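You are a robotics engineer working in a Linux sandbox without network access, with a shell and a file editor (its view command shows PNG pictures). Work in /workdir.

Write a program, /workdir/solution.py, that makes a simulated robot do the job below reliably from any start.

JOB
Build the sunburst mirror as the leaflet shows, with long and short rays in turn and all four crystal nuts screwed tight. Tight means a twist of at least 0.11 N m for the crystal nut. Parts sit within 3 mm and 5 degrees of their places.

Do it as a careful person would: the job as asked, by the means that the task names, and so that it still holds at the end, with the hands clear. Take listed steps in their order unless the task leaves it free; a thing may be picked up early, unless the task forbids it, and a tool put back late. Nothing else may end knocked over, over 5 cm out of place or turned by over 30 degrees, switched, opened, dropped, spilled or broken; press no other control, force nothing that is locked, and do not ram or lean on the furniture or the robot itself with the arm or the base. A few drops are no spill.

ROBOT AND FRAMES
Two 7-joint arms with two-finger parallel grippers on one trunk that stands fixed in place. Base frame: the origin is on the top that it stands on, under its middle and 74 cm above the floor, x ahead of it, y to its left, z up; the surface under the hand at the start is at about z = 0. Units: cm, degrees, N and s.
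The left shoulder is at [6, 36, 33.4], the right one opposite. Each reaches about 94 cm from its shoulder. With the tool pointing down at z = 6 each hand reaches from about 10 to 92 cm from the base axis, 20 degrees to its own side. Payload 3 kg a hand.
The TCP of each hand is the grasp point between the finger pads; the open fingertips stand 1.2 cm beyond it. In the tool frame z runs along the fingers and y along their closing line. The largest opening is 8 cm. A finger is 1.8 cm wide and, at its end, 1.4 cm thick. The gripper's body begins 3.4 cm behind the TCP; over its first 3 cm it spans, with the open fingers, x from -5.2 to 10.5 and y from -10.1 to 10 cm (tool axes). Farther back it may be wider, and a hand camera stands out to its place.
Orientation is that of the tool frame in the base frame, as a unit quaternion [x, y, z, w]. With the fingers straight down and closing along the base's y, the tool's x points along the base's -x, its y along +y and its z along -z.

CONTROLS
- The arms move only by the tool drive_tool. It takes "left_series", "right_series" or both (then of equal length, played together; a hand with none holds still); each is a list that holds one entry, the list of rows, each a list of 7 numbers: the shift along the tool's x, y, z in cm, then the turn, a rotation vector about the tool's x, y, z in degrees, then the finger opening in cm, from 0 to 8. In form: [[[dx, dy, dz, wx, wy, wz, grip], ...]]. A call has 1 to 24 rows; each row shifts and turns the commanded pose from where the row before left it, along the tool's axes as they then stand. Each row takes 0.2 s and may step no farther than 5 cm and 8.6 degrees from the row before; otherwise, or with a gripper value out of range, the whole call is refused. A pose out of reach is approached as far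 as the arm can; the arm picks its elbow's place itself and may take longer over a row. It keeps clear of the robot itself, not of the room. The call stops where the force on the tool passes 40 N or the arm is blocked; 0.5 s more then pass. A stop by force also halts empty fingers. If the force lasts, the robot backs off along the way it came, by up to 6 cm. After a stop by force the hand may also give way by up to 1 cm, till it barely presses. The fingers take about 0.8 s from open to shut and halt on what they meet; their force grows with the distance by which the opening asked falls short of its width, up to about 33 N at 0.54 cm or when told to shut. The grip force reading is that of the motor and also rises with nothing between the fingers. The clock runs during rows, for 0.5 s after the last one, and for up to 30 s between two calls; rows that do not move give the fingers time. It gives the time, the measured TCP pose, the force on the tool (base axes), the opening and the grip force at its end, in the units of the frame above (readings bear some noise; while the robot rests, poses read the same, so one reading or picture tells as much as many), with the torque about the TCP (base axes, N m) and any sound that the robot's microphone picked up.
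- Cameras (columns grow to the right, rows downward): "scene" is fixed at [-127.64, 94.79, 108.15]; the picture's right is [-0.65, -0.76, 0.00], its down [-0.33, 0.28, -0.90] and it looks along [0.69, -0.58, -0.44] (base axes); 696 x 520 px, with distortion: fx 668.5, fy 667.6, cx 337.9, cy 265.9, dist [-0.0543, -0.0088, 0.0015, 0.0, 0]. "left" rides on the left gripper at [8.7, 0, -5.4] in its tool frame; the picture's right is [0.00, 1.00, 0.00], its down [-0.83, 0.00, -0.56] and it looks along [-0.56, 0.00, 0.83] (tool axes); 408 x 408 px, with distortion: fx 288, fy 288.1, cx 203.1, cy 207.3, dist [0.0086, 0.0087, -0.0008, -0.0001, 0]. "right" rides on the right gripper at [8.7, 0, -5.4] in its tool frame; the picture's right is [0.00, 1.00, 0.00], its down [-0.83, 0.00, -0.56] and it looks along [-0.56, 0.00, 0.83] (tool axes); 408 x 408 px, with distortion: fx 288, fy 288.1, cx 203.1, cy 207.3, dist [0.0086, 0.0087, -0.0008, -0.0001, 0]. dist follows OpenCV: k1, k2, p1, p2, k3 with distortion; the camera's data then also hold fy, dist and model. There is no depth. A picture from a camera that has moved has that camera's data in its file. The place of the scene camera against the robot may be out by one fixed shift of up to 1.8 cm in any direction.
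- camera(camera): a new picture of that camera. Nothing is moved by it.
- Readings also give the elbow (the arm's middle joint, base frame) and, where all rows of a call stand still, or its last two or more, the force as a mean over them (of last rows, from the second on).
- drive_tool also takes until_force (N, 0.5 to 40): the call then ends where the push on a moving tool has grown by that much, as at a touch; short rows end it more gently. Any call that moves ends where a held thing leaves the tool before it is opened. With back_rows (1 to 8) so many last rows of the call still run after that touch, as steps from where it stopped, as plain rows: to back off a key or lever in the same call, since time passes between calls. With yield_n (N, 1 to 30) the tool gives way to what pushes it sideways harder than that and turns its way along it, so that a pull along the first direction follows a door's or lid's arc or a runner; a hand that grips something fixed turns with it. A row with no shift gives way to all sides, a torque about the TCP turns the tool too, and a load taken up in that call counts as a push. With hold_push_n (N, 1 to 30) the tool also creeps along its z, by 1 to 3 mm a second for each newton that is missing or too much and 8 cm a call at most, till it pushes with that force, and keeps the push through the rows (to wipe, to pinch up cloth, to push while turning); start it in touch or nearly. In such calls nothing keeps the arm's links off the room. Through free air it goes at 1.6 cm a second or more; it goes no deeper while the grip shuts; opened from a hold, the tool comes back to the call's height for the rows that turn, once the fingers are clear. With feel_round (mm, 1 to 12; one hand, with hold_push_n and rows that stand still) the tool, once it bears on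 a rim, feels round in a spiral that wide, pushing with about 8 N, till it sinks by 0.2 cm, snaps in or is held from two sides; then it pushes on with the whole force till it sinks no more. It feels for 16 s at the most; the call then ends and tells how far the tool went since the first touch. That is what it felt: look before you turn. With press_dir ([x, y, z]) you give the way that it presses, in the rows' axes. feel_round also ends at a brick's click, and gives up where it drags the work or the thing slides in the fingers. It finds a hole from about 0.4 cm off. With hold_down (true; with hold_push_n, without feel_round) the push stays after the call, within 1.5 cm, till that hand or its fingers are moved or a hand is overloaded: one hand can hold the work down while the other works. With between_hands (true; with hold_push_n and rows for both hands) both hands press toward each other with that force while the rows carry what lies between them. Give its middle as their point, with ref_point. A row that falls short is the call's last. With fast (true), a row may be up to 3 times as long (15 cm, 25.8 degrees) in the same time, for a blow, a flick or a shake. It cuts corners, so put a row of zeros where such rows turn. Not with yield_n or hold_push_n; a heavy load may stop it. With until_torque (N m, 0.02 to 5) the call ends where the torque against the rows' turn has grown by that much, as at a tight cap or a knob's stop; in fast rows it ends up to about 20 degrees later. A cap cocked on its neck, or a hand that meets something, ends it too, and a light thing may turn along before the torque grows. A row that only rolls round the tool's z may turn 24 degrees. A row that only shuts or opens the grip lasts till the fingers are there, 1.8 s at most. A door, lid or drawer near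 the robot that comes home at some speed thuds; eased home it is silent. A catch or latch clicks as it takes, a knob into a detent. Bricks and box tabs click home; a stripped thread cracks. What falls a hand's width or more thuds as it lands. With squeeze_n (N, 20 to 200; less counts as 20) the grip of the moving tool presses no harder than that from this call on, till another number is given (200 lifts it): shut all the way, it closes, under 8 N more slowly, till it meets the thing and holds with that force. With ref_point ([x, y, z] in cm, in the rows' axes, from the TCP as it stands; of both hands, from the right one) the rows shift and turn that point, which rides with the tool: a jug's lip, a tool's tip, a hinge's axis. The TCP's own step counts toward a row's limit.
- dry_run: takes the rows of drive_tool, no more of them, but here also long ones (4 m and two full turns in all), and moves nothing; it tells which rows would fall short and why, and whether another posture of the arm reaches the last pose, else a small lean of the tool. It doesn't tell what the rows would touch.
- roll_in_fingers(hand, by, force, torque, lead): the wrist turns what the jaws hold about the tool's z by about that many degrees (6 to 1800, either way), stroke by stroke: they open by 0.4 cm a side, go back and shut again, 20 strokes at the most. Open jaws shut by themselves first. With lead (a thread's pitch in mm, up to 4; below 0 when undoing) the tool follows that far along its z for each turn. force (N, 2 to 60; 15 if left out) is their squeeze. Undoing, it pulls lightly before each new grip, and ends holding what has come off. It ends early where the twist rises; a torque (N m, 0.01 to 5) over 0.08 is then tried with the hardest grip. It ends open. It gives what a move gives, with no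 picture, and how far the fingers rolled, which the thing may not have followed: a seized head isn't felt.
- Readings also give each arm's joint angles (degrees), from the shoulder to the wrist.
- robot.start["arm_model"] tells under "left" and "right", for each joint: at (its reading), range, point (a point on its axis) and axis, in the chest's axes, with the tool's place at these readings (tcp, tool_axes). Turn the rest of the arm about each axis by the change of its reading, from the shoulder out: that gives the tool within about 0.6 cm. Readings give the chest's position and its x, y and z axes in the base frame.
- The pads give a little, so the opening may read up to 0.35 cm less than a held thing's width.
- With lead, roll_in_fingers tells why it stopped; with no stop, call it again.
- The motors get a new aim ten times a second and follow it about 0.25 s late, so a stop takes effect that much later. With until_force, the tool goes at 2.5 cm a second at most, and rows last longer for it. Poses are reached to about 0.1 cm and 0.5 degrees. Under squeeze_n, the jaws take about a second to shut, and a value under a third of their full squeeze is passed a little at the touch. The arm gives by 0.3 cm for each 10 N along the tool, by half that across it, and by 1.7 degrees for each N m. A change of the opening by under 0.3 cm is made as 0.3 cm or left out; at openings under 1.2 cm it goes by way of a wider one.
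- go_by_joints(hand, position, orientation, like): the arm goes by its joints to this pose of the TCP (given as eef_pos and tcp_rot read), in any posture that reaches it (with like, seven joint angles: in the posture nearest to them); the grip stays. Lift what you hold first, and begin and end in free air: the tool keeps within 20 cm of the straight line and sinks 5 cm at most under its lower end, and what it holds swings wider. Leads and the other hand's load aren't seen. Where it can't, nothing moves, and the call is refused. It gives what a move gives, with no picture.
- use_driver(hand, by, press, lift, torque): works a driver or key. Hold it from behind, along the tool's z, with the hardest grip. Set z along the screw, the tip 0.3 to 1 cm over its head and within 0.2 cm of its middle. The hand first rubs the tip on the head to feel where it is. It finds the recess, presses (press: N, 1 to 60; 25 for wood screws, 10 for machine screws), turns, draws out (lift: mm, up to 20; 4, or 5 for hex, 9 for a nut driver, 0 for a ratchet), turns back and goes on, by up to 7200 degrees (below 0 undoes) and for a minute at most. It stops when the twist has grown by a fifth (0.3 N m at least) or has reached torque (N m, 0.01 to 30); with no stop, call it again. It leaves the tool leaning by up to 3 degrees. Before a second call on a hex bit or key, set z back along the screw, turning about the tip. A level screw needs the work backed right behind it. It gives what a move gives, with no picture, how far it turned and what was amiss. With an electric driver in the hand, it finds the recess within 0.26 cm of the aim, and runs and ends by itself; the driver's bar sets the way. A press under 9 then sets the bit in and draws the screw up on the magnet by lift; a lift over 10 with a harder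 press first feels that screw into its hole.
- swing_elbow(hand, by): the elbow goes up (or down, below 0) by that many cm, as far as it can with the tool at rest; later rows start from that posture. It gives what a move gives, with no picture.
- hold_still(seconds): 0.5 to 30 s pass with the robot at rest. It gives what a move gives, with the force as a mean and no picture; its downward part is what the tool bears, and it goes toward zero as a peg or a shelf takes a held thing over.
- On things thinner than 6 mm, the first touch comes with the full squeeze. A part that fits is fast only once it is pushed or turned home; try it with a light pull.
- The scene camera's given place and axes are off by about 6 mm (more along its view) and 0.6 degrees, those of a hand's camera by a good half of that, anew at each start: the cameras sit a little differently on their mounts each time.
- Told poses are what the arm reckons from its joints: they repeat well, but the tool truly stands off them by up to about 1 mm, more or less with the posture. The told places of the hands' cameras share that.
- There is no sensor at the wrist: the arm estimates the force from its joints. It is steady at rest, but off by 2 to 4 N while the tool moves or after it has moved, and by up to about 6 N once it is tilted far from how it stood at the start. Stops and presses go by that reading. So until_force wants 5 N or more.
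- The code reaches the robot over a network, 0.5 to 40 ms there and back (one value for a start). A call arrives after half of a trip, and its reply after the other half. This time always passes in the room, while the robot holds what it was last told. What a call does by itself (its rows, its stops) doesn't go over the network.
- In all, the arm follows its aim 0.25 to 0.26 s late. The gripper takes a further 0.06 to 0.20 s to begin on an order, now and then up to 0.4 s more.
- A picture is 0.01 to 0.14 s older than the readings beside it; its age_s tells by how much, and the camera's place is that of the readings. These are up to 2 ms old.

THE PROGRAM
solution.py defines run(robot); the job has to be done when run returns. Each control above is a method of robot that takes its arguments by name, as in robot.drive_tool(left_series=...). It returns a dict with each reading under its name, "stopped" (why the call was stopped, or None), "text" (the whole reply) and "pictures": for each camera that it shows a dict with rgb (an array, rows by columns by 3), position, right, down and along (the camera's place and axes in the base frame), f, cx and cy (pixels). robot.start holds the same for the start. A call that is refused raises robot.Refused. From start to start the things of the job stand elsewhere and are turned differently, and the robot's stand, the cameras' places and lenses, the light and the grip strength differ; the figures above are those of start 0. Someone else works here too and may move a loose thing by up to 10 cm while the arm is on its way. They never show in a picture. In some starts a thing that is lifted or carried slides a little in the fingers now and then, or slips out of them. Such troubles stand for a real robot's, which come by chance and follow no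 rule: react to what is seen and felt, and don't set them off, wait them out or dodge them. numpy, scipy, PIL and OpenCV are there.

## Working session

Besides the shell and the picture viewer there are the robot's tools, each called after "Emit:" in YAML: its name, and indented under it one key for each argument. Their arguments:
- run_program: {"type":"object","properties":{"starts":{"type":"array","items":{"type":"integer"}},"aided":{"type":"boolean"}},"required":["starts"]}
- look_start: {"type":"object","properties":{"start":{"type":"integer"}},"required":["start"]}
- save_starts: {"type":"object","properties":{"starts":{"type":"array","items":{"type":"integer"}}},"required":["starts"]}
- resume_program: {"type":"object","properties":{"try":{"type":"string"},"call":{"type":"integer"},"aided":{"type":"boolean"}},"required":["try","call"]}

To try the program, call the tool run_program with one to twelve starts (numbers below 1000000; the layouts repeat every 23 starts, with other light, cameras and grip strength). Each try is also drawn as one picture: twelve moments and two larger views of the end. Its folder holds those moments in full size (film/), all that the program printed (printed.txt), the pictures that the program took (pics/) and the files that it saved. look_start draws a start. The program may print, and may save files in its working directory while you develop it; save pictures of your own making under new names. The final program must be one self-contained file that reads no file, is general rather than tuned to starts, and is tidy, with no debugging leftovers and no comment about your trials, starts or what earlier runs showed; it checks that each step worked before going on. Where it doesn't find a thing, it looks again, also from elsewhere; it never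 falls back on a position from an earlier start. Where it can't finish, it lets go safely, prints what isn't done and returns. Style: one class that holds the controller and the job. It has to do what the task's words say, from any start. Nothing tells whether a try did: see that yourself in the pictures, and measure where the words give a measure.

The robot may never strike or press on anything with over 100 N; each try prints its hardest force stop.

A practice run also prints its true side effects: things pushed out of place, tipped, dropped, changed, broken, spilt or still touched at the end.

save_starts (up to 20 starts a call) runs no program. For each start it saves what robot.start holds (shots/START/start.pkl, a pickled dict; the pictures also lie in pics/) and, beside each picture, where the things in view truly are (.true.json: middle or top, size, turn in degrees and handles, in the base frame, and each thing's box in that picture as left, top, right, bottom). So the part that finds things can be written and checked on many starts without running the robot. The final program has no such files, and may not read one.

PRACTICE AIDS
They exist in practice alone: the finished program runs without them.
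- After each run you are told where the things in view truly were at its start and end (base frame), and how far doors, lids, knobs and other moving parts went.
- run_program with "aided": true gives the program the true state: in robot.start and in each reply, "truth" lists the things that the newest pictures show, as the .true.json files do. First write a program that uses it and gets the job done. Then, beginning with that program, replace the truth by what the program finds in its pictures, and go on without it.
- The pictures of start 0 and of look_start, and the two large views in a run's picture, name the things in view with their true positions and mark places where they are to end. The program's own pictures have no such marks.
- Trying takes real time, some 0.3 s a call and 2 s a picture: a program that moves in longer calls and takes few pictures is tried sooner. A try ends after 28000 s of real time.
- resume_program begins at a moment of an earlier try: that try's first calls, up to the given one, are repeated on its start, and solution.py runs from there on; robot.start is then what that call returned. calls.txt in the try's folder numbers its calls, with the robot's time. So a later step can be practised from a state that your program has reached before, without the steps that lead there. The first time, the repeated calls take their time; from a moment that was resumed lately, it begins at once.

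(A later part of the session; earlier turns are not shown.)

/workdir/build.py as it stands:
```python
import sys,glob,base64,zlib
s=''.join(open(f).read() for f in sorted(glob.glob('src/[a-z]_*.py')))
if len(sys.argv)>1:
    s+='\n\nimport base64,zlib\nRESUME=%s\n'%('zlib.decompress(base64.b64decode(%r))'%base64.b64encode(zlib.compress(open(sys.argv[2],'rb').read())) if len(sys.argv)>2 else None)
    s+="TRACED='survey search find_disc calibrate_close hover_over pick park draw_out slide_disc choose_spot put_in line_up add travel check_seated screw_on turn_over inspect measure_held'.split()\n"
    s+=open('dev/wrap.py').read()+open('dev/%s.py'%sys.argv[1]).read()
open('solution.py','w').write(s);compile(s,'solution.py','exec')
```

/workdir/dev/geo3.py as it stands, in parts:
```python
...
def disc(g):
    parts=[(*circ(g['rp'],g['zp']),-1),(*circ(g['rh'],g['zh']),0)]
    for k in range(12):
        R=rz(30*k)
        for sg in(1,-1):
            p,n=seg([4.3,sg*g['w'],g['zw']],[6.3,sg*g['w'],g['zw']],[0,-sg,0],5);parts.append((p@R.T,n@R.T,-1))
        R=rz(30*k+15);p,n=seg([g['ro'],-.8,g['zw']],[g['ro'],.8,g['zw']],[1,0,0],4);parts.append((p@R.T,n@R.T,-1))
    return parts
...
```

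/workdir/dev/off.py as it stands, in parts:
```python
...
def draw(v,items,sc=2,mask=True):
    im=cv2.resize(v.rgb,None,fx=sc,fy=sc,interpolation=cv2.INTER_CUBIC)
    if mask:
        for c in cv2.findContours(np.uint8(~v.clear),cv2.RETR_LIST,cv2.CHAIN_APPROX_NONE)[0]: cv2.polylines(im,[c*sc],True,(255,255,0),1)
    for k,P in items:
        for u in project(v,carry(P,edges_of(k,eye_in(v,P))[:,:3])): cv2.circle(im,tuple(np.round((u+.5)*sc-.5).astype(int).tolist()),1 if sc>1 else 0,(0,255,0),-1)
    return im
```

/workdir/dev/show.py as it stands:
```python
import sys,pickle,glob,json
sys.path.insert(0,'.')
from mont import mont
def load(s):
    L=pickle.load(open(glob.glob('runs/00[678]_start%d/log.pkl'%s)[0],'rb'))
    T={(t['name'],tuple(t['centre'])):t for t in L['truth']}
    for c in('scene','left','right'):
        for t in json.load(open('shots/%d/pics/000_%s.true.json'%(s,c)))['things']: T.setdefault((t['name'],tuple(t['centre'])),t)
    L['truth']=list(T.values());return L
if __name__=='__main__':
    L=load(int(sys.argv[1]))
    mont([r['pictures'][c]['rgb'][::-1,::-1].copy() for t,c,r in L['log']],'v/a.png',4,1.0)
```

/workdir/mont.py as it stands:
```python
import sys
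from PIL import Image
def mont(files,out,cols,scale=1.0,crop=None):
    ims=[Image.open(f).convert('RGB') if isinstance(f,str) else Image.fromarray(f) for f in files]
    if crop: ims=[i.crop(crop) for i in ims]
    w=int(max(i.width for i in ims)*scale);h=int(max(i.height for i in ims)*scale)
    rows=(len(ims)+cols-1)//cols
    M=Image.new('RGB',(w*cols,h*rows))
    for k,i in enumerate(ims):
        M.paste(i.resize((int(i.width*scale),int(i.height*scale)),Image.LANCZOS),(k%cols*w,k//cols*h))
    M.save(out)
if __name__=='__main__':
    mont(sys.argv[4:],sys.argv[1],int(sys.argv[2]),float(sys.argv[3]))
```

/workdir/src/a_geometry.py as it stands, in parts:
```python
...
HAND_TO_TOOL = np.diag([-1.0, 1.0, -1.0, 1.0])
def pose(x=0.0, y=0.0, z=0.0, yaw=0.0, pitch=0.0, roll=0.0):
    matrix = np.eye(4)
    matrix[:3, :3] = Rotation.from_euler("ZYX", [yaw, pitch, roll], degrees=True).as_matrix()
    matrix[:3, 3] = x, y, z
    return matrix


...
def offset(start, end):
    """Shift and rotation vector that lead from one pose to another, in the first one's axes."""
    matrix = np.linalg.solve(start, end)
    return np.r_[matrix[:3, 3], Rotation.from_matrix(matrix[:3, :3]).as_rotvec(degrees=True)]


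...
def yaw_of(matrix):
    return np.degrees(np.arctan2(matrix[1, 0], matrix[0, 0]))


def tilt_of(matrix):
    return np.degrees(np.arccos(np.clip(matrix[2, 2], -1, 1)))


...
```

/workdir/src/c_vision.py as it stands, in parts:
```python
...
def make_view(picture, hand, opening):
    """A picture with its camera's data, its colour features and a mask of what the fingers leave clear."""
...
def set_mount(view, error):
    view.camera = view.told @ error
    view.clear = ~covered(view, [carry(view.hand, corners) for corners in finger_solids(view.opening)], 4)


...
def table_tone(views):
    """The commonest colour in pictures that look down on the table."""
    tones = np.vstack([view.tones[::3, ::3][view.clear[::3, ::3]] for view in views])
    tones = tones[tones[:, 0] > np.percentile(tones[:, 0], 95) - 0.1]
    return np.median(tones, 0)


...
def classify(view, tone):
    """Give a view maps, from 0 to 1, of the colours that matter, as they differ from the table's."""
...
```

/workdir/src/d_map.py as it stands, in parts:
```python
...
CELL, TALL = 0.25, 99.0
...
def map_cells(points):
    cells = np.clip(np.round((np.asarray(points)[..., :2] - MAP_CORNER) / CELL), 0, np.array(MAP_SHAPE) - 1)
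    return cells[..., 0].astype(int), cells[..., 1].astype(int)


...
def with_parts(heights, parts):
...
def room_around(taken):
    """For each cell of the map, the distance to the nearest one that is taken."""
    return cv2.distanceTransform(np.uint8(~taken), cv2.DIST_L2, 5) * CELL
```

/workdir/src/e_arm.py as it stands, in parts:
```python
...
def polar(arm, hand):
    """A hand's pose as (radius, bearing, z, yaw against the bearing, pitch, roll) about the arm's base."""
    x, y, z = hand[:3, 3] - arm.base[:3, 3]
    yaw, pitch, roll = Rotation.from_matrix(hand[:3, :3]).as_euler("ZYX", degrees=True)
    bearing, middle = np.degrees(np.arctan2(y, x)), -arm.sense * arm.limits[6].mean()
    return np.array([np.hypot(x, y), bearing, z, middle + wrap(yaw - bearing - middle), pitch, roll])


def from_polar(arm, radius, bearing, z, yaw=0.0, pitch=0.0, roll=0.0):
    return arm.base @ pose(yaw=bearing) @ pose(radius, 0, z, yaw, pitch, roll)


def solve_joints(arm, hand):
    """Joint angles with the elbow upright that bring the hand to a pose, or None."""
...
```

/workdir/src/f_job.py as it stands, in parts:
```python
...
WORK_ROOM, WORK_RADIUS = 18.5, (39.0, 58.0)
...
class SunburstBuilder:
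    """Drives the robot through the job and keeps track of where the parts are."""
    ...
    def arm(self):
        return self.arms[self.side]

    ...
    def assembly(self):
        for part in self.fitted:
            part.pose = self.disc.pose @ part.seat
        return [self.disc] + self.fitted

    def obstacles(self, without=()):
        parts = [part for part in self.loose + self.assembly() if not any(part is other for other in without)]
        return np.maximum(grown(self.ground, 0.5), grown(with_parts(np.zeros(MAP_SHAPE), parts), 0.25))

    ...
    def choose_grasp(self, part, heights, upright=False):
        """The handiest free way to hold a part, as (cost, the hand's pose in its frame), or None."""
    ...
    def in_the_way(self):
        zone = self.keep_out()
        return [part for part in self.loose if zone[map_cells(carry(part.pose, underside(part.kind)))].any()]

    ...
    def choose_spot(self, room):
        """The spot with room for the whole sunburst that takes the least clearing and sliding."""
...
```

View /workdir/start0/pics/000_scene.png

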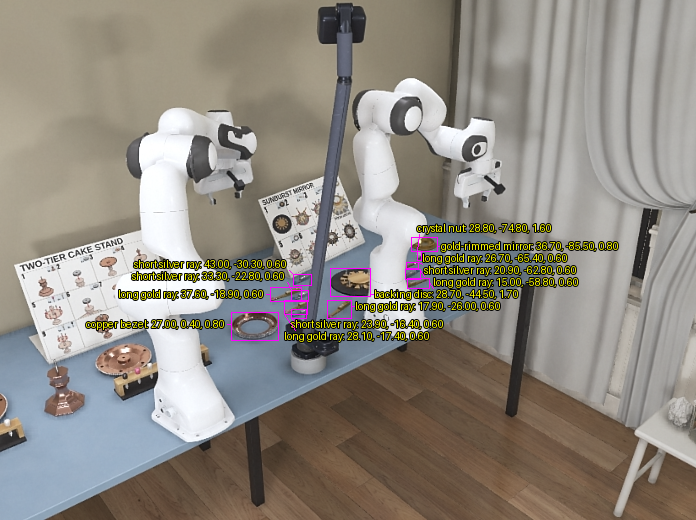

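```bash
cd /workdir && export OMP_NUM_THREADS=1 OPENBLAS_NUM_THREADS=1 && cat dev/t4.py | head -40 && cat > dev/t5.py <<'EOF'
exec(open('dev/off.py').read())
def fake(s):
    H,parts,hand=pickle.load(open(f'v/map{s}.pkl','rb'))
    st=pickle.load(open(f'shots/{s}/start.pkl','rb'))
    j=SunburstBuilder(SimpleNamespace(start=st)); j.side=hand; j.ground=H
    j.disc=[p for p in parts if p.kind=='disc'][0]; j.loose=[p for p in parts if p.kind!='disc']
    return j
def sethand(j,T):
    j.reading=dict(j.reading);j.reading[j.side+'_eef_pos']=T[:3,3];j.reading[j.side+'_tcp_rot']=Rotation.from_matrix((T@HAND_TO_TOOL)[:3,:3]).as_quat()
    j.reading[j.side+'_joint angles']=solve_joints(j.arm,T)
if __name__=='__main__':
  for s in map(int,sys.argv[1:]):
    j=fake(s);sethand(j,from_polar(j.arm,36,0,31,0,27));t=time.time()
    room=room_around(j.ground>0);j.spot=j.choose_spot(room)
    b=j.in_the_way();hard=[]
    for p in j.loose:
        c=j.choose_grasp(p,j.obstacles([p]))
        if c is None or c[0]>26: hard.append((p.kind[:5],round(polar(j.arm,p.pose)[0]),c and round(c[0])))
    print(s,j.side,'disc',polar(j.arm,j.disc.pose)[:2].round(),'spot',polar(j.arm,j.spot)[:2].round(),'room %.1f'%room[map_cells(j.spot[:3,3])],'block',len(b),hard,'%.0fs'%(time.time()-t))
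EOF
python dev/t5.py 0 17 4
```

```text
exec(open('dev/off.py').read())
from multiprocessing import Pool
def show_map(H):
    im=cv2.applyColorMap(np.uint8(np.clip(np.sqrt(H)*45,0,255)),cv2.COLORMAP_TURBO)[...,::-1].copy();im[H==0]=255;im[H>=TALL]=60
    return im[::-1,::-1].copy()
def one(s):
    L,V=survey_views(s);t0=time.time();M,P=pickle.load(open('v/parts%d.pkl'%s,'rb'))
    W=[v for v in V if v.cam==L['hand'] and v.tag!='cal'];tone=table_tone(W[:1])
    for v in W: set_mount(v,M);classify(v,tone)
    H=carve_heights(W,P);t1=time.time();F=([f for f in find_leaflets(H) if f[1,3]<60]+[None])[0];msg='%d '%s
    if F is not None:
        msg+='%s %.1f'%(F[:2,3],yaw_of(F))
        for t in L['truth']:
            if t['name']=='sunburst leaflet': msg+=' err%s'%offset(pose(*t['centre'][:2],0,t['yaw']+90)@pose(x=-9.65),F)[[0,1,5]]
        g=[]
        for p in P:
            if p.kind in GEM_AT:
                q=carry(np.linalg.solve(F,p.pose),[3,0,0])
                if q[0]>-9 and abs(q[1])<25: g.append('%s%.1f/%.0f'%(p.kind[0],-q[0],abs(q[1])))
        B=pose(6,36 if L['hand']=='left' else -36);n=[]
        for p in P:
            q=(p.pose@pose(x=3 if p.kind in GEM_AT else 0))[:2,3]-B[:2,3];r=np.linalg.norm(q)
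            if r<27 and p.kind!='disc': n.append('%s%.0f/%.0f'%(p.kind[0],r,wrap(yaw_of(p.pose)-np.degrees(np.arctan2(q[1],q[0])))))
        msg+=' gaps '+' '.join(g)+' near '+' '.join(n)
    pickle.dump((H,P,L['hand']),open('v/map%d.pkl'%s,'wb'))
    return msg+' t%.1f %.1f'%(t1-t0,time.time()-t1),show_map(with_parts(H,P))
if __name__=='__main__':
  with Pool(2) as p:
    R=p.map(one,list(map(int,sys.argv[1:])))
  for m,i in R: print(m)
  mont([i for m,i in R if int(m.split()[0]) in(0,1,4,8,12,15,17,20)],'v/a.png',2,.75)
0 right disc [ 24. -21.] spot [40. 54.] room 21.9 block 6 [('long ', 14, None), ('long ', 32, 31), ('short', 37, None), ('short', 33, None)] 1s
17 left disc [ 28. -38.] spot [ 40. -56.] room 19.5 block 7 [('long ', 22, 48), ('long ', 29, None), ('long ', 13, None), ('short', 37, 37), ('short', 16, 53), ('nut', 56, None)] 0s
4 right disc [18.  4.] spot [53. 40.] room 20.3 block 5 [('long ', 34, 32), ('long ', 19, 35), ('short', 40, None), ('short', 32, 47)] 1s
```

```bash
cd /workdir && python build.py m1 && echo ok
```

```text
ok
```

Emit:
run_program:
  starts: [0,4]

```text
start 0: the program ran to its end; ended at 511 s after 347 calls; force stops 5, the hardest at 44 N; side effects: sb ray0 is still touched; picture: runs/009_start0/film.png
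truly, at the start (base frame, cm): backing disc middle [28.7, -44.5, 1.7], turned -92.0 degrees; long gold ray middle [17.9, -26.0, 0.6], turned 106.0 degrees; short silver ray middle [23.9, -16.4, 0.6], turned 81.0 degrees; long gold ray middle [28.1, -17.4, 0.6], turned 94.0 degrees; short silver ray middle [33.3, -22.8, 0.6], turned 91.0 degrees; long gold ray middle [37.6, -18.9, 0.6], turned 88.0 degrees; short silver ray middle [43.0, -30.3, 0.6], turned 97.0 degrees; long gold ray middle [15.0, -58.8, 0.6], turned -95.0 degrees; short silver ray middle [20.9, -62.8, 0.6], turned -85.0 degrees; long gold ray middle [26.7, -65.4, 0.6], turned -93.0 degrees; short silver ray middle [30.4, -62.4, 0.6], turned -86.0 degrees; long gold ray middle [36.4, -68.5, 0.6], turned -97.0 degrees; short silver ray middle [41.5, -66.5, 0.6], turned -84.0 degrees; gold-rimmed mirror middle [36.7, -85.5, 0.8], turned -112.0 degrees; copper bezel middle [27.0, 0.4, 0.8], turned -57.0 degrees; crystal nut middle [28.8, -74.8, 1.6], turned -54.0 degrees
truly, at the end (base frame, cm): backing disc middle [28.7, -44.5, 1.7], turned -92.0 degrees; long gold ray middle [13.5, -67.9, 4.6], turned -73.0 degrees; short silver ray middle [50.4, 1.5, 0.6], turned 90.0 degrees; long gold ray middle [56.3, -12.8, 0.6], turned 49.0 degrees; short silver ray middle [47.3, -15.6, 0.6], turned 51.0 degrees; long gold ray middle [55.4, -5.1, 0.6], turned 32.0 degrees; short silver ray middle [43.0, -30.3, 0.6], turned 97.0 degrees; long gold ray middle [15.0, -58.8, 0.6], turned -95.0 degrees; short silver ray middle [20.9, -62.8, 0.6], turned -85.0 degrees; long gold ray middle [26.7, -65.4, 0.6], turned -93.0 degrees; copper bezel middle [51.9, -79.8, 0.8], turned 148.0 degrees; crystal nut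 middle [28.8, -74.8, 1.6], turned -54.0 degrees; crystal nut middle [15.4, -75.3, 1.6], turned -112.0 degrees; crystal nut middle [16.0, -70.5, 1.6], turned -83.0 degrees
                                                       ~~~~~~~~~~~~^^
  File "solution.py", line 1282, in place_disc
    self.park()
    ~~~~~~~~~^^
  File "solution.py", line 1414, in g
    try: r = f(self, *a, **k)
             ~^^^^^^^^^^^^^^^
  File "solution.py", line 1147, in park
    raise RuntimeError(f"the way is blocked for a {part.kind}")
RuntimeError: the way is blocked for a long ray

t 511.0 fitted 0 cpu 53

start 4: the program ran to its end; ended at 97 s after 68 calls; force stops 0; side effects: none; picture: runs/009_start4/film.png
truly, at the start (base frame, cm): backing disc middle [23.9, -34.9, 1.7], turned -86.0 degrees; long gold ray middle [15.6, -13.8, 0.6], turned 56.0 degrees; short silver ray middle [25.0, -17.6, 0.6], turned 84.0 degrees; long gold ray middle [28.9, -9.1, 0.6], turned 92.0 degrees; short silver ray middle [34.5, -16.9, 0.6], turned 112.0 degrees; long gold ray middle [37.3, -4.9, 0.6], turned 87.0 degrees; short silver ray middle [42.9, -11.7, 0.6], turned 73.0 degrees; short silver ray middle [22.8, -57.1, 0.6], turned -65.0 degrees; long gold ray middle [28.5, -60.5, 0.6], turned -84.0 degrees; short silver ray middle [32.2, -56.9, 0.6], turned -90.0 degrees; long gold ray middle [36.3, -58.3, 0.6], turned -80.0 degrees; short silver ray middle [41.2, -56.9, 0.6], turned -90.0 degrees; gold-rimmed mirror middle [36.2, -75.5, 0.8], turned -82.0 degrees; copper bezel middle [21.6, 8.3, 0.8], turned -80.0 degrees; crystal nut middle [22.5, -66.3, 1.6], turned -122.0 degrees; crystal nut middle [26.1, -72.9, 1.6], turned -95.0 degrees
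truly, at the end (base frame, cm): backing disc middle [23.9, -34.9, 1.7], turned -86.0 degrees; long gold ray middle [15.6, -13.8, 0.6], turned 56.0 degrees; short silver ray middle [25.0, -17.6, 0.6], turned 84.0 degrees; long gold ray middle [28.9, -9.1, 0.6], turned 92.0 degrees; short silver ray middle [34.5, -16.9, 0.6], turned 112.0 degrees; long gold ray middle [31.5, 21.2, 0.6], turned 66.0 degrees; short silver ray middle [44.5, -17.6, 0.6], turned 0.0 degrees; short silver ray middle [22.8, -57.1, 0.6], turned -65.0 degrees; long gold ray middle [28.5, -60.5, 0.6], turned -84.0 degrees; short silver ray middle [32.2, -56.9, 0.6], turned -90.0 degrees; long gold ray middle [36.3, -58.3, 0.6], turned -80.0 degrees; short silver ray middle [41.2, -56.9, 0.6], turned -90.0 degrees; copper bezel middle [21.6, 8.3, 0.8], turned -80.0 degrees; crystal finial middle [30.0, 30.5, 1.9], turned -90.0 degrees; copper stem middle [37.5, 35.5, 6.3], turned -90.0 degrees; drop rack middle [21.0, 44.5, 2.3], turned -90.0 degrees
                 ~~~~~~~~~~~~^^
  File "solution.py", line 1284, in place_disc
    self.slide_disc()
    ~~~~~~~~~~~~~~~^^
  File "solution.py", line 1414, in g
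    try: r = f(self, *a, **k)
             ~^^^^^^^^^^^^^^^
  File "solution.py", line 1259, in slide_disc
    raise RuntimeError("the disc can't be slid to where there is room")
RuntimeError: the disc can't be slid to where there is room

t 97.1 fitted 0 cpu 17
```

```bash
cd /workdir && cut -c1-230 runs/009_start4/dev.log | sed -n '18,110p'
```

```text
  20.7   .17 hold_  (40.57,-26.15,31.02 y15.8 t27.0) w8.00 F [0.4, -2.3, -0.9] T -0.07 q [  0 135   0] 
  20.7   look v4 cam [-8.65  0.    5.45] age 0.03
  22.5   .19 go_by  (30.02,-9.25,30.98 y48.2 t27.0) w8.00 F [1.5, -1.1, 0.3] T -0.09 q [  1 135   0] 
  23.6   .20 hold_  (30.05,-9.29,30.98 y48.1 t27.0) w8.00 F [1.6, -1.2, 0.3] T -0.09 q [  1 135   0] 
  23.6   look v5 cam [-8.65 -0.02  5.47] age 0.028
  25.2   .22 go_by  (13.39,-0.84,30.96 y78.0 t27.3) w8.00 F [1.7, 0.2, -0.6] T -0.07 q [  2 135   0] 
  26.2   .23 hold_  (13.44,-0.89,30.97 y77.9 t27.1) w8.00 F [1.6, -0.1, 0.2] T -0.15 q [  3 135   0] 
  26.2   look v6 cam [-8.67 -0.    5.47] age 0.046
  27.7   .25 go_by  (23.78,12.78,34.02 y70.1 t15.2) w8.00 F [-1.5, -1.1, -0.6] T -0.05 q [  0 110   0] 
  28.8   .26 hold_  (23.74,12.75,34.02 y70.2 t15.0) w8.00 F [-1.5, -1.2, -0.5] T -0.05 q [  0 110   0] 
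  28.8   look v7 cam [-8.62  0.01  5.51] age 0.038
  31.1   .28 go_by  (44.54,-1.18,33.99 y42.2 t15.2) w8.00 F [-0.5, 0.0, -0.5] T 0.01 q [  0 110   0] 
  32.2   .29 hold_  (44.54,-1.18,33.98 y42.2 t15.2) w8.00 F [-0.5, 0.0, -0.5] T 0.02 q [  0 110   0] 
  32.2   look v8 cam [-8.65 -0.02  5.5 ] age 0.045
  34.5   .31 go_by  (56.39,-23.29,33.97 y14.0 t14.9) w8.00 F [-0.1, 1.4, 0.0] T 0.01 q [  1 110   0] 
  35.5   .32 hold_  (56.39,-23.30,33.96 y14.0 t14.9) w8.00 F [-0.1, 1.4, 0.0] T 0.0 q [  1 110   0] 
  35.5   look v9 cam [-8.62  0.01  5.47] age 0.046
  37.1   .34 go_by  (56.37,-48.51,33.94 y-14.1 t15.1) w8.00 F [-1.1, 2.6, -1.8] T -0.04 q [  0 110   0] 
  38.1   .35 hold_  (56.38,-48.43,33.96 y-14.3 t15.0) w8.00 F [-0.3, 1.4, -1.3] T 0.0 q [  0 110   0] 
  38.1   look v10 cam [-8.65 -0.05  5.45] age 0.021
  40.5   .37 go_by  (44.64,-70.73,34.01 y-42.2 t14.8) w8.00 F [-0.1, 0.6, -1.3] T -0.05 q [  0 110   0] 
  41.6   .38 hold_  (44.65,-70.73,34.01 y-42.2 t14.8) w8.00 F [-0.1, 0.6, -1.2] T -0.05 q [  0 110   0] 
  41.6   look v11 cam [-8.63 -0.01  5.46] age 0.039
  43.2   .40 go_by  (25.43,-84.16,33.97 y-68.0 t15.0) w8.00 F [0.1, 0.1, -1.9] T -0.16 q [ -2 110   0] 
  44.2   .41 hold_  (25.48,-84.21,33.99 y-67.9 t15.0) w8.00 F [-1.0, -0.9, -1.8] T -0.22 q [ -2 110   0] 
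  44.2   look v12 cam [-8.65 -0.04  5.46] age 0.04
  60.0   .43 go_by  (19.51,-69.33,31.01 y-68.0 t26.8) w8.00 F [-0.3, -2.0, -2.4] T -0.08 q [ -3 135   1] 
  60.0 <survey None cpu15
  60.0 CHECKPOINT survey 43
  60.0 long ray(14.76,-52.81,0.00 y-121.4 t0.0) long ray(28.77,-14.34,0.00 y92.4 t0.0) long ray(35.01,-53.23,0.00 y-80.0 t0.0) long ray(12.78,-18.31,0.00 y56.5 t0.0) long ray(27.68,-55.64,0.00 y-83.8 t0.0) long ray(36.71,-10.11,0.
  60.0 choose_spot arr
  60.0 <choose_spot (47.34,3.95,0.00 y44.0 t0.0) cpu0
  60.0 pick short ray(41.33,-15.14,0.00 y73.8 t0.0)
  60.0   hover_over short ray(41.33,-15.14,0.00 y73.8 t0.0) (42.19,-12.21,7.35 y73.8 t0.0) 2.4
  60.0     travel (42.19,-12.21,7.35 y73.8 t0.0) 2.4
  65.6       .44 drive 20 (41.95,-12.21,7.35 y73.7 t0.3) w2.36 F [-0.3, -0.4, -0.1] T -0.16 q [ 34 149 -21] 
  65.6     look v13 cam [-8.67  0.    5.47] age 0.039
  65.6     fit short ray q0.78 n69 d [-0.02  0.2   0.   -0.   -0.   -1.14] (41.42,-15.53,0.00 y73.9 t0.0) 
  65.6     fit short ray q0.84 n69 d [ 0.04 -0.19  0.   -0.    0.    0.05] (41.53,-15.15,0.00 y73.8 t0.0) 
  65.6   <hover_over True cpu0
  67.5   .46 drive 2 (42.42,-12.17,3.55 y73.7 t0.0) w2.36 F [-0.4, 0.0, 0.2] T -0.04 q [ 25 146 -13] 
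  69.2   .47 drive 6 (42.35,-12.17,1.43 y74.2 t0.0) w2.36 F [0.0, 0.5, 0.9] T 0.14 q [ 20 144 -10] 
  70.6   .48 drive 2 (42.35,-12.17,1.43 y74.2 t0.0) w1.34 F [0.0, 0.7, 1.0] T 0.14 q [ 20 144 -10] 
  71.7   .49 drive 3 (42.32,-12.21,5.27 y73.7 t0.0) w1.34 F [-0.4, 0.5, -1.2] T -0.07 q [ 29 147 -16] 
  71.7 park
  71.7   travel (43.72,-17.58,5.03 y1.0 t0.0)
  75.1     .50 drive 12 (43.75,-17.59,5.12 y1.3 t0.0) w1.34 F [0.0, 1.1, -0.7] T -0.1 q [ 14 151  37] 
  75.1   look v14 cam [-8.62  0.01  5.47] age 0.015
  75.1   measure_held v14
  75.1     fit short ray q0.31 n39 d [ 0.04 -0.02 -0.   -0.01  0.14  0.2 ] (40.69,-17.68,3.69 y1.5 t0.1) 
  75.1   <measure_held False cpu0
  76.1   .52 drive 2 (43.76,-17.61,2.36 y0.8 t0.1) w1.34 F [-0.3, -0.2, 0.3] T -0.01 q [  9 149  41] 
  77.2   .53 drive 3 (43.75,-17.59,1.46 y0.8 t0.0) w1.34 F [0.1, 0.4, 1.4] T -0.02 q [  8 148  42] 
  78.4   .54 drive 2 (43.75,-17.59,1.46 y0.8 t0.0) w2.44 F [0.2, 0.5, 1.5] T -0.02 q [  8 148  42] 
  79.7   .55 drive 4 (43.69,-17.55,6.42 y0.8 t0.0) w2.44 F [-1.0, -0.9, -2.3] T -0.21 q [ 16 151  36] 
  79.7 pick long ray(36.71,-10.11,0.00 y87.7 t0.0)
  79.7   hover_over long ray(36.71,-10.11,0.00 y87.7 t0.0) (36.84,-7.06,7.35 y87.7 t0.0) 2.4
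  79.7     travel (36.84,-7.06,7.35 y87.7 t0.0) 2.4
  83.2       .56 drive 14 (36.86,-7.09,7.33 y87.9 t0.2) w2.44 F [0.3, -1.2, -1.4] T -0.11 q [ 36 150 -22] 
  83.2     look v15 cam [-8.63  0.01  5.44] age 0.033
  83.2     fit long ray q0.87 n69 d [ 0.08  0.19 -0.   -0.    0.   -1.07] (36.74,-10.50,-0.00 y87.4 t0.0) 
  83.2     fit long ray q0.87 n69 d [ 0.04 -0.05 -0.    0.    0.   -0.05] (36.76,-10.07,-0.00 y87.6 t0.0) 
  83.2   <hover_over True cpu0
  84.2   .58 drive 2 (36.83,-7.51,3.52 y87.4 t0.4) w2.44 F [-2.1, 0.4, -0.5] T 0.02 q [ 27 148 -15] 
  85.9   .59 drive 6 (36.87,-7.40,1.42 y87.2 t0.1) w2.44 F [-0.9, 0.5, 0.2] T 0.06 q [ 21 146 -10] 
  87.1   .60 drive 2 (36.87,-7.40,1.42 y87.2 t0.1) w1.34 F [-0.8, 0.6, 0.3] T 0.07 q [ 21 146 -10] 
  88.2   .61 drive 3 (36.91,-7.51,5.29 y87.3 t0.4) w1.34 F [0.5, 0.1, -2.9] T -0.06 q [ 31 149 -18] 
  88.2 park
  88.2   travel (30.38,18.82,5.02 y66.0 t0.0)
  89.9     .62 swing  (36.91,-7.48,5.29 y87.3 t0.4) w1.34 F [0.1, -0.3, -1.2] T -0.12 q [ 20 150 -28]  | right hand out of reach, approached as far as the arm can: row 1
  92.0     .63 drive 8 (30.30,18.75,4.90 y66.2 t0.1) w1.34 F [0.1, -2.4, -0.1] T -0.04 q [ 17 115  13] 
  92.0   look v16 cam [-8.65 -0.01  5.5 ] age 0.02
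  92.0   measure_held v16
  92.0     fit long ray q0.21 n34 d [-0.11 -0.04 -0.01  0.01 -0.02 -0.05] (29.03,15.80,3.46 y66.1 t0.1) 
  92.0   <measure_held False cpu0
  93.0   .65 drive 2 (30.30,18.80,2.42 y66.2 t0.3) w1.34 F [-0.8, 0.8, -0.9] T -0.07 q [ 16 113  14] 
  94.4   .66 drive 4 (30.42,18.84,1.45 y65.8 t0.3) w1.34 F [0.6, -0.3, 0.4] T 0.13 q [ 15 113  14] 
  95.7   .67 drive 2 (30.42,18.84,1.44 y65.8 t0.3) w2.44 F [0.6, -0.2, 0.5] T 0.13 q [ 15 113  14] 
  97.1   .68 drive 4 (30.39,18.86,6.43 y65.7 t0.1) w2.44 F [0.5, -0.1, -2.0] T -0.08 q [ 18 115  13] 
  97.1 slide_disc
  97.1 Traceback (most recent call last):
  File "solution.py", line 1460, in run
    try: main(job)
         ~~~~^^^^^
  File "solution.py", line 1468, in main
    j.choose_arm();j.survey();checkpoint(j,'survey');say(*map(S,j.loose[:8]));j.place_disc();j.calibrate_close();checkpoint(j,'placed')
                                                                              ~~~~~~~~~~~~^^
  File "solution.py", line 1284, in place_disc
    self.slide_disc()
    ~~~~~~~~~~~~~~~^^
  File "solution.py", line 1414, in g
    try: r = f(self, *a, **k)
             ~^^^^^^^^^^^^^^^
```

```bash
cd /workdir && export OMP_NUM_THREADS=1 OPENBLAS_NUM_THREADS=1 && cat mont.py && cat > dev/vw.py <<'EOF'
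exec(open('dev/off.py').read())
def loadv(run):
    import glob
    d=glob.glob('runs/'+run+'*')[0] if not os.path.isdir('runs/'+run) else 'runs/'+run
    return pickle.load(open(d+'/views.pkl','rb'))
import os
def mk(d):
    v=make_view(d['pic'],d['hand'],d['opening']);set_mount(v,d['mount']);classify(v,d['tone'] if d['tone'] is not None else table_tone([v]));v.rgb=np.asarray(d['pic']['rgb']);v.d=d
    return v
if __name__=='__main__':
    V=loadv(sys.argv[1]);ims=[];raw='raw' in sys.argv;sc=2
    idx=[int(a) for a in sys.argv[2:] if a.lstrip('-').isdigit()]
    for i in idx:
        v=mk(V[i]);im=draw(v,[] if raw else [(k,P) for k,P,q,w in V[i]['fits']],sc,not raw)
        cv2.putText(im,'v%d'%i,(8,24),0,.8,(255,0,0),2);ims.append(im)
    n=len(ims);mont(ims,'v/a.png',2 if n<=4 else 3 if n<=9 else 4,1 if n<=2 else .75 if n<=4 else .6 if n<=9 else .45)
EOF
python dev/vw.py 009_start4 13 14 15 16
```

```text
import sys
from PIL import Image
def mont(files,out,cols,scale=1.0,crop=None):
    ims=[Image.open(f).convert('RGB') if isinstance(f,str) else Image.fromarray(f) for f in files]
    if crop: ims=[i.crop(crop) for i in ims]
    w=int(max(i.width for i in ims)*scale);h=int(max(i.height for i in ims)*scale)
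    rows=(len(ims)+cols-1)//cols
    M=Image.new('RGB',(w*cols,h*rows))
    for k,i in enumerate(ims):
        M.paste(i.resize((int(i.width*scale),int(i.height*scale)),Image.LANCZOS),(k%cols*w,k//cols*h))
    M.save(out)
if __name__=='__main__':
    mont(sys.argv[4:],sys.argv[1],int(sys.argv[2]),float(sys.argv[3]))
```

View /workdir/v/a.png

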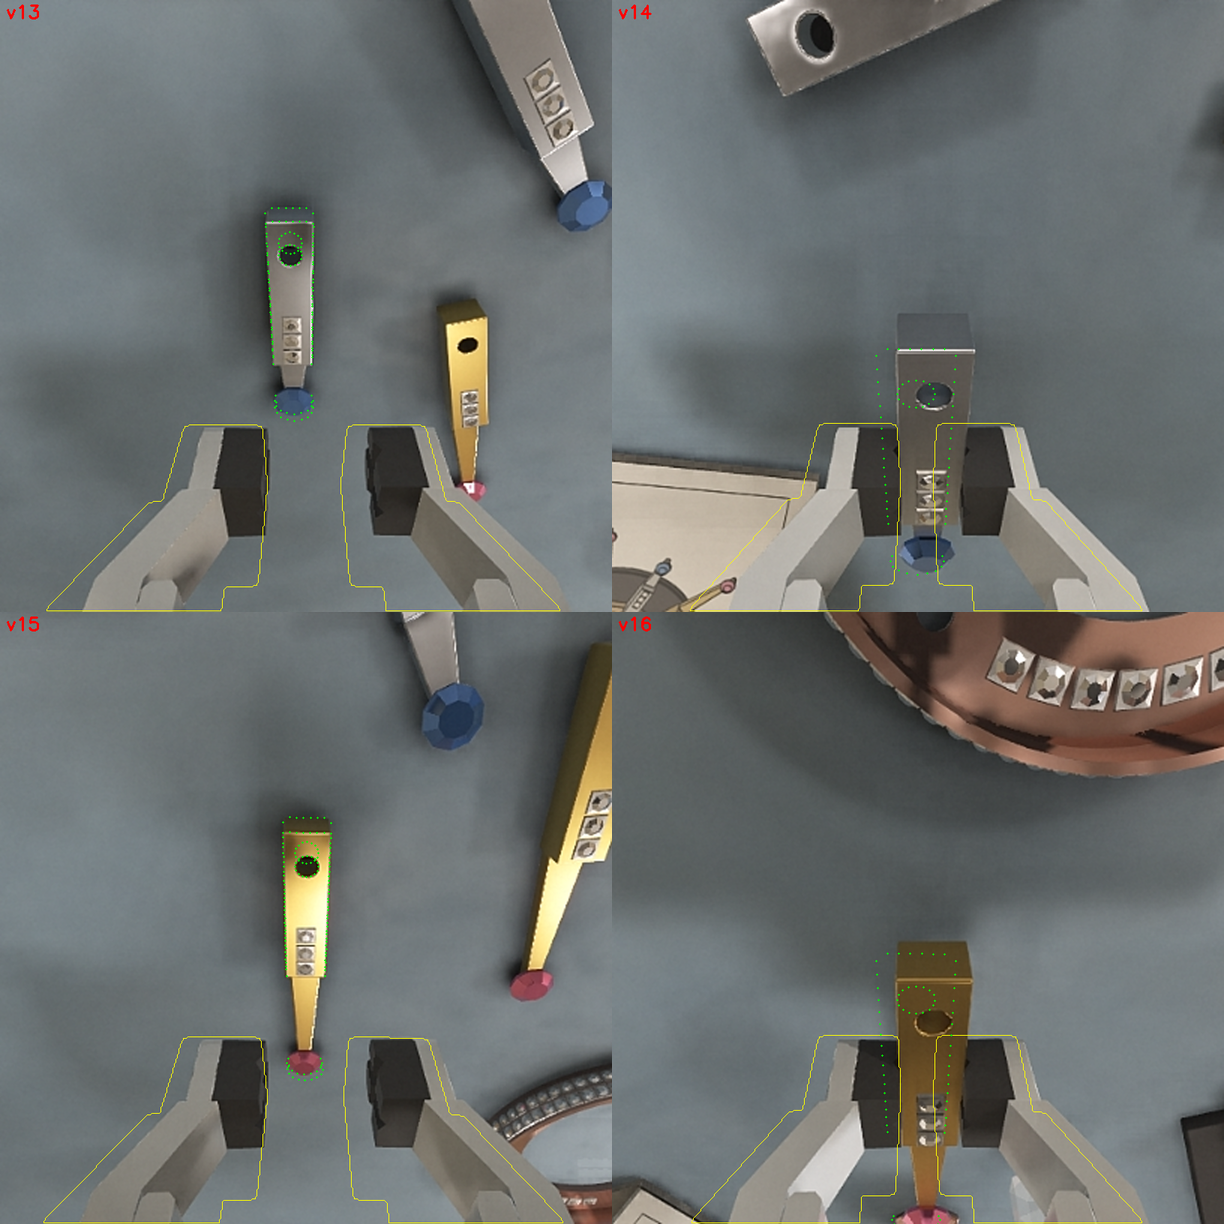

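```bash
cd /workdir && grep -v -E "^ *[0-9.]+ +(look|\.[0-9]+ (drive|go_by|hold_).*\] *$|fit|travel|measure_held|<measure|hover_over|<hover_over True)" runs/009_start0/dev.log | cut -c1-210 | sed -n '3,75p'
```

```text
  58.9 CHECKPOINT survey 43
  58.9 long ray(15.35,-54.08,0.00 y-94.9 t0.0) long ray(19.25,-30.75,0.00 y105.3 t0.0) long ray(28.45,-22.34,0.00 y93.6 t0.0) long ray(37.47,-23.83,0.00 y88.2 t0.0) long ray(26.79,-60.68,0.00 y-93.5 t0.0) long 
  58.9 choose_spot arr
  58.9 <choose_spot (29.23,-4.06,0.00 y54.0 t0.0) cpu0
  58.9 pick short ray(33.44,-26.16,0.00 y91.2 t0.0)
  70.0 park
  76.6 pick long ray(37.47,-23.83,0.00 y88.2 t0.0)
  83.7 park
  91.0 pick bezel(27.05,0.31,0.00 y77.3 t0.0)
  98.2 park
 110.5 pick short ray(23.45,-19.75,0.00 y80.3 t0.0)
 122.6 park
 123.9     .88 swing  (24.19,-15.73,5.43 y80.2 t12.1) w1.32 F [-0.2, 1.3, -0.1] T -0.03 q [ 45 169  -6]  | right hand out of reach, approached as far as the arm can: row 1
 131.1 pick long ray(28.45,-22.34,0.00 y93.6 t0.0)
 132.3       .95 swing  (50.39,1.22,6.57 y89.8 t11.0) w2.40 F [2.6, 0.2, 1.4] T 0.18 q [ 17 113 -30]  | right hand out of reach, approached as far as the arm can: row 1
 140.2 park
 147.2 pick long ray(19.25,-30.75,0.00 y105.3 t0.0)
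 147.2   draw_out long ray(19.25,-30.75,0.00 y105.3 t0.0)
 153.8     .111 drive 3 (18.77,-28.56,2.73 y-14.0 t42.1) w0.00 F [1.7, 0.0, 1.6] T 0.14 q [ 11 172   1] stopped in row 3 (right hand): the force on the tool passed its limit at 40 N (the readings are from after
 157.2 <pick False cpu1
 157.2 pick long ray(27.97,-28.41,0.00 y105.5 t0.0)
 161.7     search (27.97,-28.41,0.00 y105.5 t0.0)
 165.3   <hover_over False cpu0
 165.3 <pick False cpu0
 165.3 pick long ray(19.45,-30.67,0.00 y105.5 t0.0)
 165.3   draw_out long ray(19.45,-30.67,0.00 y105.5 t0.0)
 170.7     .121 drive 3 (19.00,-28.51,2.70 y-14.4 t41.9) w0.00 F [4.5, -0.1, 10.9] T 0.25 q [-10 171  -4] stopped in row 3 (right hand): the force on the tool changed by as much as was asked; the commanded pose
 174.1 <pick False cpu1
 174.1 pick long ray(28.12,-28.38,0.00 y105.7 t0.0)
 178.3     search (28.12,-28.38,0.00 y105.7 t0.0)
 181.9   <hover_over False cpu0
 181.9 <pick False cpu0
 181.9 pick long ray(19.49,-30.66,0.00 y105.5 t0.0)
 181.9   draw_out long ray(19.49,-30.66,0.00 y105.5 t0.0)
 187.3     .131 drive 3 (18.92,-28.44,2.71 y-14.3 t42.1) w0.00 F [2.3, 1.0, 4.0] T 0.02 q [-12 170  -5] stopped in row 3 (right hand): the force on the tool changed by as much as was asked; the commanded pose n
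 190.7 <pick False cpu1
 190.7 pick long ray(28.18,-28.37,0.00 y105.7 t0.0)
 194.9     search (28.18,-28.37,0.00 y105.7 t0.0)
 198.5   <hover_over False cpu0
 198.5 <pick False cpu0
 198.5 pick long ray(19.75,-30.69,0.00 y105.8 t0.0)
 198.5   draw_out long ray(19.75,-30.69,0.00 y105.8 t0.0)
 204.0     .141 drive 3 (19.27,-28.51,2.73 y-15.2 t42.1) w0.00 F [3.5, -0.5, 4.1] T 0.25 q [-17 170  -6] stopped in row 3 (right hand): the force on the tool changed by as much as was asked; the commanded pose 
 207.8 <pick False cpu1
 207.8 pick long ray(28.42,-28.36,0.00 y105.9 t0.0)
 212.0     search (28.42,-28.36,0.00 y105.9 t0.0)
 215.6   <hover_over False cpu0
 215.6 <pick False cpu0
 215.6 pick long ray(19.89,-30.68,0.00 y105.9 t0.0)
 215.6   draw_out long ray(19.89,-30.68,0.00 y105.9 t0.0)
 220.9     .151 drive 3 (19.44,-28.34,2.73 y29.7 t42.2) w0.00 F [2.2, -0.6, 5.2] T 0.13 q [-16 168  -5] stopped in row 3 (right hand): the force on the tool changed by as much as was asked; the commanded pose n
 224.9 <pick False cpu1
 224.9 pick long ray(27.73,-26.14,0.00 y106.1 t0.0)
 228.1     search (27.73,-26.14,0.00 y106.1 t0.0)
 231.5   <hover_over False cpu0
 231.5 <pick False cpu0
 231.5 pick long ray(20.05,-30.53,0.00 y106.2 t0.0)
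 231.5   draw_out long ray(20.05,-30.53,0.00 y106.2 t0.0)
 236.8     .161 drive 3 (19.63,-28.20,2.71 y30.3 t41.9) w0.00 F [1.5, -0.8, 3.4] T 0.12 q [-18 168  -6] stopped in row 3 (right hand): the force on the tool changed by as much as was asked; the commanded pose n
 240.2 <pick False cpu1
 240.2 pick long ray(28.78,-28.18,0.00 y106.4 t0.0)
 243.4     search (28.78,-28.18,0.00 y106.4 t0.0)
 247.0   <hover_over False cpu0
 247.0 <pick False cpu0
 247.0 pick long ray(20.25,-30.52,0.00 y106.4 t0.0)
 247.0   draw_out long ray(20.25,-30.52,0.00 y106.4 t0.0)
 252.2     .171 drive 3 (19.71,-28.20,2.71 y29.9 t41.9) w0.00 F [1.8, 0.2, 3.4] T 0.06 q [-19 168  -7] stopped in row 3 (right hand): the force on the tool changed by as much as was asked; the commanded pose no
 255.7 <pick False cpu1
 255.7 pick long ray(28.03,-25.97,0.00 y106.6 t0.0)
 258.8     search (28.03,-25.97,0.00 y106.6 t0.0)
 262.2   <hover_over False cpu0
 262.2 <pick False cpu0
 262.2 pick long ray(20.54,-30.32,0.00 y107.1 t0.0)
```

```bash
cd /workdir && awk '$1>=147 && $1<=161.7' runs/009_start0/dev.log | cut -c1-200; echo ...; tail -42 runs/009_start0/dev.log | grep -v -E "File|~|\^" | cut -c1-200 | head -32
```

```text
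 147.2   .107 drive 3 (55.26,-14.04,6.47 y49.3 t12.1) w2.40 F [-0.2, 1.2, 1.6] T 0.15 q [ 14 120 -12] 
 147.2 pick long ray(19.25,-30.75,0.00 y105.3 t0.0)
 147.2   draw_out long ray(19.25,-30.75,0.00 y105.3 t0.0)
 147.2     hover_over long ray(19.25,-30.75,0.00 y105.3 t0.0) (22.66,-29.55,7.10 y-14.3 t42.0) 0
 147.2       travel (22.66,-29.55,7.10 y-14.3 t42.0) 0
 151.6         .108 drive 14 (22.57,-29.54,7.07 y-14.3 t42.0) w0.00 F [3.0, 1.8, 2.7] T 0.43 q [  7 169   5] 
 151.6       look v23 cam [-8.65 -0.02  5.47] age 0.03
 151.6       fit long ray q0.93 n69 d [ 0.15 -0.04 -0.   -0.    0.    0.55] (19.27,-30.74,-0.00 y105.5 t0.0) 
 151.6       fit long ray q0.93 n69 d [-0.   -0.02 -0.   -0.    0.    0.18] (19.27,-30.74,-0.00 y105.5 t0.0) 
 151.6     <hover_over True cpu0
 152.8     .110 drive 3 (18.92,-28.55,3.23 y-13.9 t42.2) w0.00 F [1.8, 0.8, 1.5] T 0.13 q [ 10 172   1] 
 153.8     .111 drive 3 (18.77,-28.56,2.73 y-14.0 t42.1) w0.00 F [1.7, 0.0, 1.6] T 0.14 q [ 11 172   1] stopped in row 3 (right hand): the force on the tool passed its limit at 40 N (the readings are 
 156.1     .112 drive 9 (27.44,-26.27,2.61 y-14.0 t42.1) w0.00 F [2.8, 0.4, 2.8] T 0.25 q [  8 157   7] 
 157.2     .113 drive 3 (31.33,-27.24,7.12 y-14.0 t42.1) w0.00 F [1.3, 1.8, 2.9] T 0.21 q [  6 153   9] 
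 157.2 <pick False cpu1
 157.2 pick long ray(27.97,-28.41,0.00 y105.5 t0.0)
 157.2   hover_over long ray(27.97,-28.41,0.00 y105.5 t0.0) (26.55,-23.31,7.16 y105.5 t22.0) 2.4
 157.2     travel (26.55,-23.31,7.16 y105.5 t22.0) 2.4
 161.7       .114 drive 18 (26.50,-23.33,7.13 y105.9 t22.0) w2.40 F [0.4, 0.2, 1.5] T 0.11 q [ -3 174 -23] 
 161.7     look v24 cam [-8.66 -0.01  5.46] age 0.036
 161.7     fit long ray q0.07 n69 d [ 0.01 -0.09 -0.    0.    0.   -1.11] (28.05,-28.38,-0.00 y104.4 t0.0) 
 161.7     search (27.97,-28.41,0.00 y105.5 t0.0)
 161.7       travel (32.69,-26.77,20.00 y19.1 t25.0)
...
 490.4 <pick False cpu0
 490.4 pick long ray(21.99,-29.41,0.00 y108.8 t0.0)
 490.4   hover_over long ray(21.99,-29.41,0.00 y108.8 t0.0) (21.29,-23.16,7.07 y108.8 t34.3) 2.4
 490.4     travel (21.29,-23.16,7.07 y108.8 t34.3) 2.4
 491.7       .334 swing  (31.79,-24.38,19.96 y24.9 t25.0) w2.40 F [1.5, 1.6, 2.5] T 0.1 q [141 157  12]  | right hand out of reach, approached as far as the arm can: row 1 stops so far: 5, the hardest
 495.0       .335 drive 14 (21.29,-23.16,6.99 y108.5 t34.6) w2.40 F [1.1, -0.2, 1.6] T 0.09 q [139 171 -27] 
 495.0     look v83 cam [-8.67 -0.02  5.46] age 0.019
 495.0     fit long ray q0.90 n69 d [ 0.12 -0.1  -0.   -0.    0.    0.87] (21.96,-29.19,-0.00 y108.9 t0.0) 
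 495.0     fit long ray q0.91 n69 d [ 0.22 -0.05 -0.   -0.    0.    0.12] (21.96,-29.19,-0.00 y108.9 t0.0) 
 495.0   <hover_over True cpu0
 496.0   .337 drive 2 (21.08,-25.06,3.96 y108.9 t33.9) w2.40 F [0.3, 0.0, 2.7] T 0.16 q [138 172 -30] 
 497.7   .338 drive 6 (20.95,-26.27,2.10 y108.7 t34.4) w2.40 F [0.7, -1.6, 1.5] T 0.13 q [140 173 -31] 
 499.0   .339 drive 2 (20.93,-26.23,2.17 y108.8 t34.2) w1.28 F [0.4, -1.7, 5.2] T 0.15 q [140 173 -31] 
 500.1   .340 drive 3 (21.23,-24.09,5.38 y108.9 t34.5) w1.32 F [0.4, -0.9, 0.8] T -0.03 q [136 172 -29] 
 500.1 park
 500.1   travel (9.35,-67.84,5.64 y-84.0 t32.0)
 501.7     .341 swing  (21.22,-24.10,5.36 y108.8 t34.4) w1.32 F [0.5, -0.8, 0.7] T -0.02 q [136 172 -29]  | right hand out of reach, approached as far as the arm can: row 1 stops so far: 5, the hardes
 507.3     .342 drive 24 (13.05,-66.42,6.09 y-73.3 t31.7) w1.32 F [1.6, 2.1, 0.4] T 0.04 q [ 99 142 -58]  | right hand out of reach, approached as far as the arm can: row 24 (row 24: joint 1, 2 at its
 508.0     .343 drive 2 (13.05,-66.39,6.09 y-73.3 t31.7) w1.32 F [1.7, 2.2, 0.4] T 0.04 q [ 99 142 -58]  | right hand out of reach, approached as far as the arm can: row 1 (row 1: joint 1, 2 at its en
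 508.8     .344 swing  (13.05,-66.39,6.09 y-73.3 t31.7) w1.32 F [1.6, 2.3, 0.6] T 0.04 q [ 99 142 -58]  | right hand out of reach, approached as far as the arm can: row 1 stops so far: 5, the hardest 
 509.5     .345 drive 3 (13.05,-66.39,6.09 y-73.3 t31.7) w1.32 F [1.6, 2.4, 0.4] T 0.05 q [ 99 142 -58]  | right hand out of reach, approached as far as the arm can: row 1 (row 1: joint 1, 2 at its en
 510.3     .346 swing  (13.05,-66.39,6.09 y-73.3 t31.7) w1.32 F [1.7, 2.2, 0.5] T 0.05 q [ 99 142 -58]  | right hand out of reach, approached as far as the arm can: row 1 stops so far: 5, the hardest 
 511.0     .347 drive 3 (13.05,-66.39,6.09 y-73.3 t31.7) w1.32 F [1.7, 2.2, 0.5] T 0.05 q [ 99 142 -58]  | right hand out of reach, approached as far as the arm can: row 1 (row 1: joint 1, 2 at its en
 511.0   <travel False cpu0
 511.0 Traceback (most recent call last):
    try: main(job)
    j.choose_arm();j.survey();checkpoint(j,'survey');say(*map(S,j.loose[:8]));j.place_disc();j.calibrate_close();checkpoint(j,'placed')
    self.park()
    try: r = f(self, *a, **k)
    raise RuntimeError(f"the way is blocked for a {part.kind}")
RuntimeError: the way is blocked for a long ray
```

```bash
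cd /workdir && export OMP_NUM_THREADS=1 OPENBLAS_NUM_THREADS=1 && cat >> dev/vw.py <<'EOF'
def loadj(run,name='end'):
    f=sorted(glob.glob('runs/%s*/state_%s_*.pkl'%(run,name)))[-1]
    j=SunburstBuilder.__new__(SunburstBuilder);vars(j).update(pickle.load(open(f,'rb')));j.reading={};return j
def sethand(j,T):
    j.reading=dict(j.reading);j.reading[j.side+'_eef_pos']=T[:3,3];j.reading[j.side+'_tcp_rot']=Rotation.from_matrix((T@HAND_TO_TOOL)[:3,:3]).as_quat()
    j.reading[j.side+'_joint angles']=solve_joints(j.arm,T);j.reading[j.side+'_width']=2.4
def P(T): return '(%.2f,%.2f,%.2f y%.1f t%.1f)' % (*T[:3, 3], yaw_of(T), tilt_of(T))
def show_map(j,out='v/a.png',sc=2):
    H=with_parts(j.ground,j.loose+j.assembly())
    im=cv2.applyColorMap(np.uint8(np.clip(np.sqrt(H)*45,0,255)),cv2.COLORMAP_TURBO)[...,::-1].copy();im[H==0]=255;im[H>=TALL]=60
    im[(H>0)&(j.ground==0)]=(200,0,200)
    if j.spot is not None:
        r,c=map_cells(j.spot[:3,3]);cv2.circle(im,(int(c),int(r)),int(WORK_ROOM/CELL),(0,160,0),1)
    r,c=map_cells(j.arm.base[:3,3]);cv2.circle(im,(int(c),int(r)),4,(255,0,0),-1)
    im=im[60:420,max(0,c-300):c+300][::-1,::-1].copy()
    if out: mont([im],out,1,sc)
    return im
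EOF
cat > /tmp/a.py <<'EOF'
__name__='x';exec(open('dev/vw.py').read())
j=loadj('009_start4');print(P(j.disc.pose),[(p.kind[0],*p.pose[:2,3].round().astype(int).tolist()) for p in j.loose]);print(offset(np.eye(4),j.mount));show_map(j,sc=1.6)
EOF
python /tmp/a.py
```

```text
(59.79,33.42,0.00 y67.0 t0.0) [('l', 15, -53), ('l', 29, -14), ('l', 35, -53), ('l', 13, -18), ('l', 28, -56), ('s', 41, -53), ('s', 32, -53), ('s', 21, -54), ('s', 35, -20), ('s', 24, -21), ('m', 36, -75), ('b', 21, 8), ('n', 7, -66), ('n', 16, -68), ('n', 26, -73), ('n', 22, -66), ('s', 41, -18), ('l', 29, 16)]
[ 0.01 -0.1   0.04  0.29 -0.07 -0.08]
```

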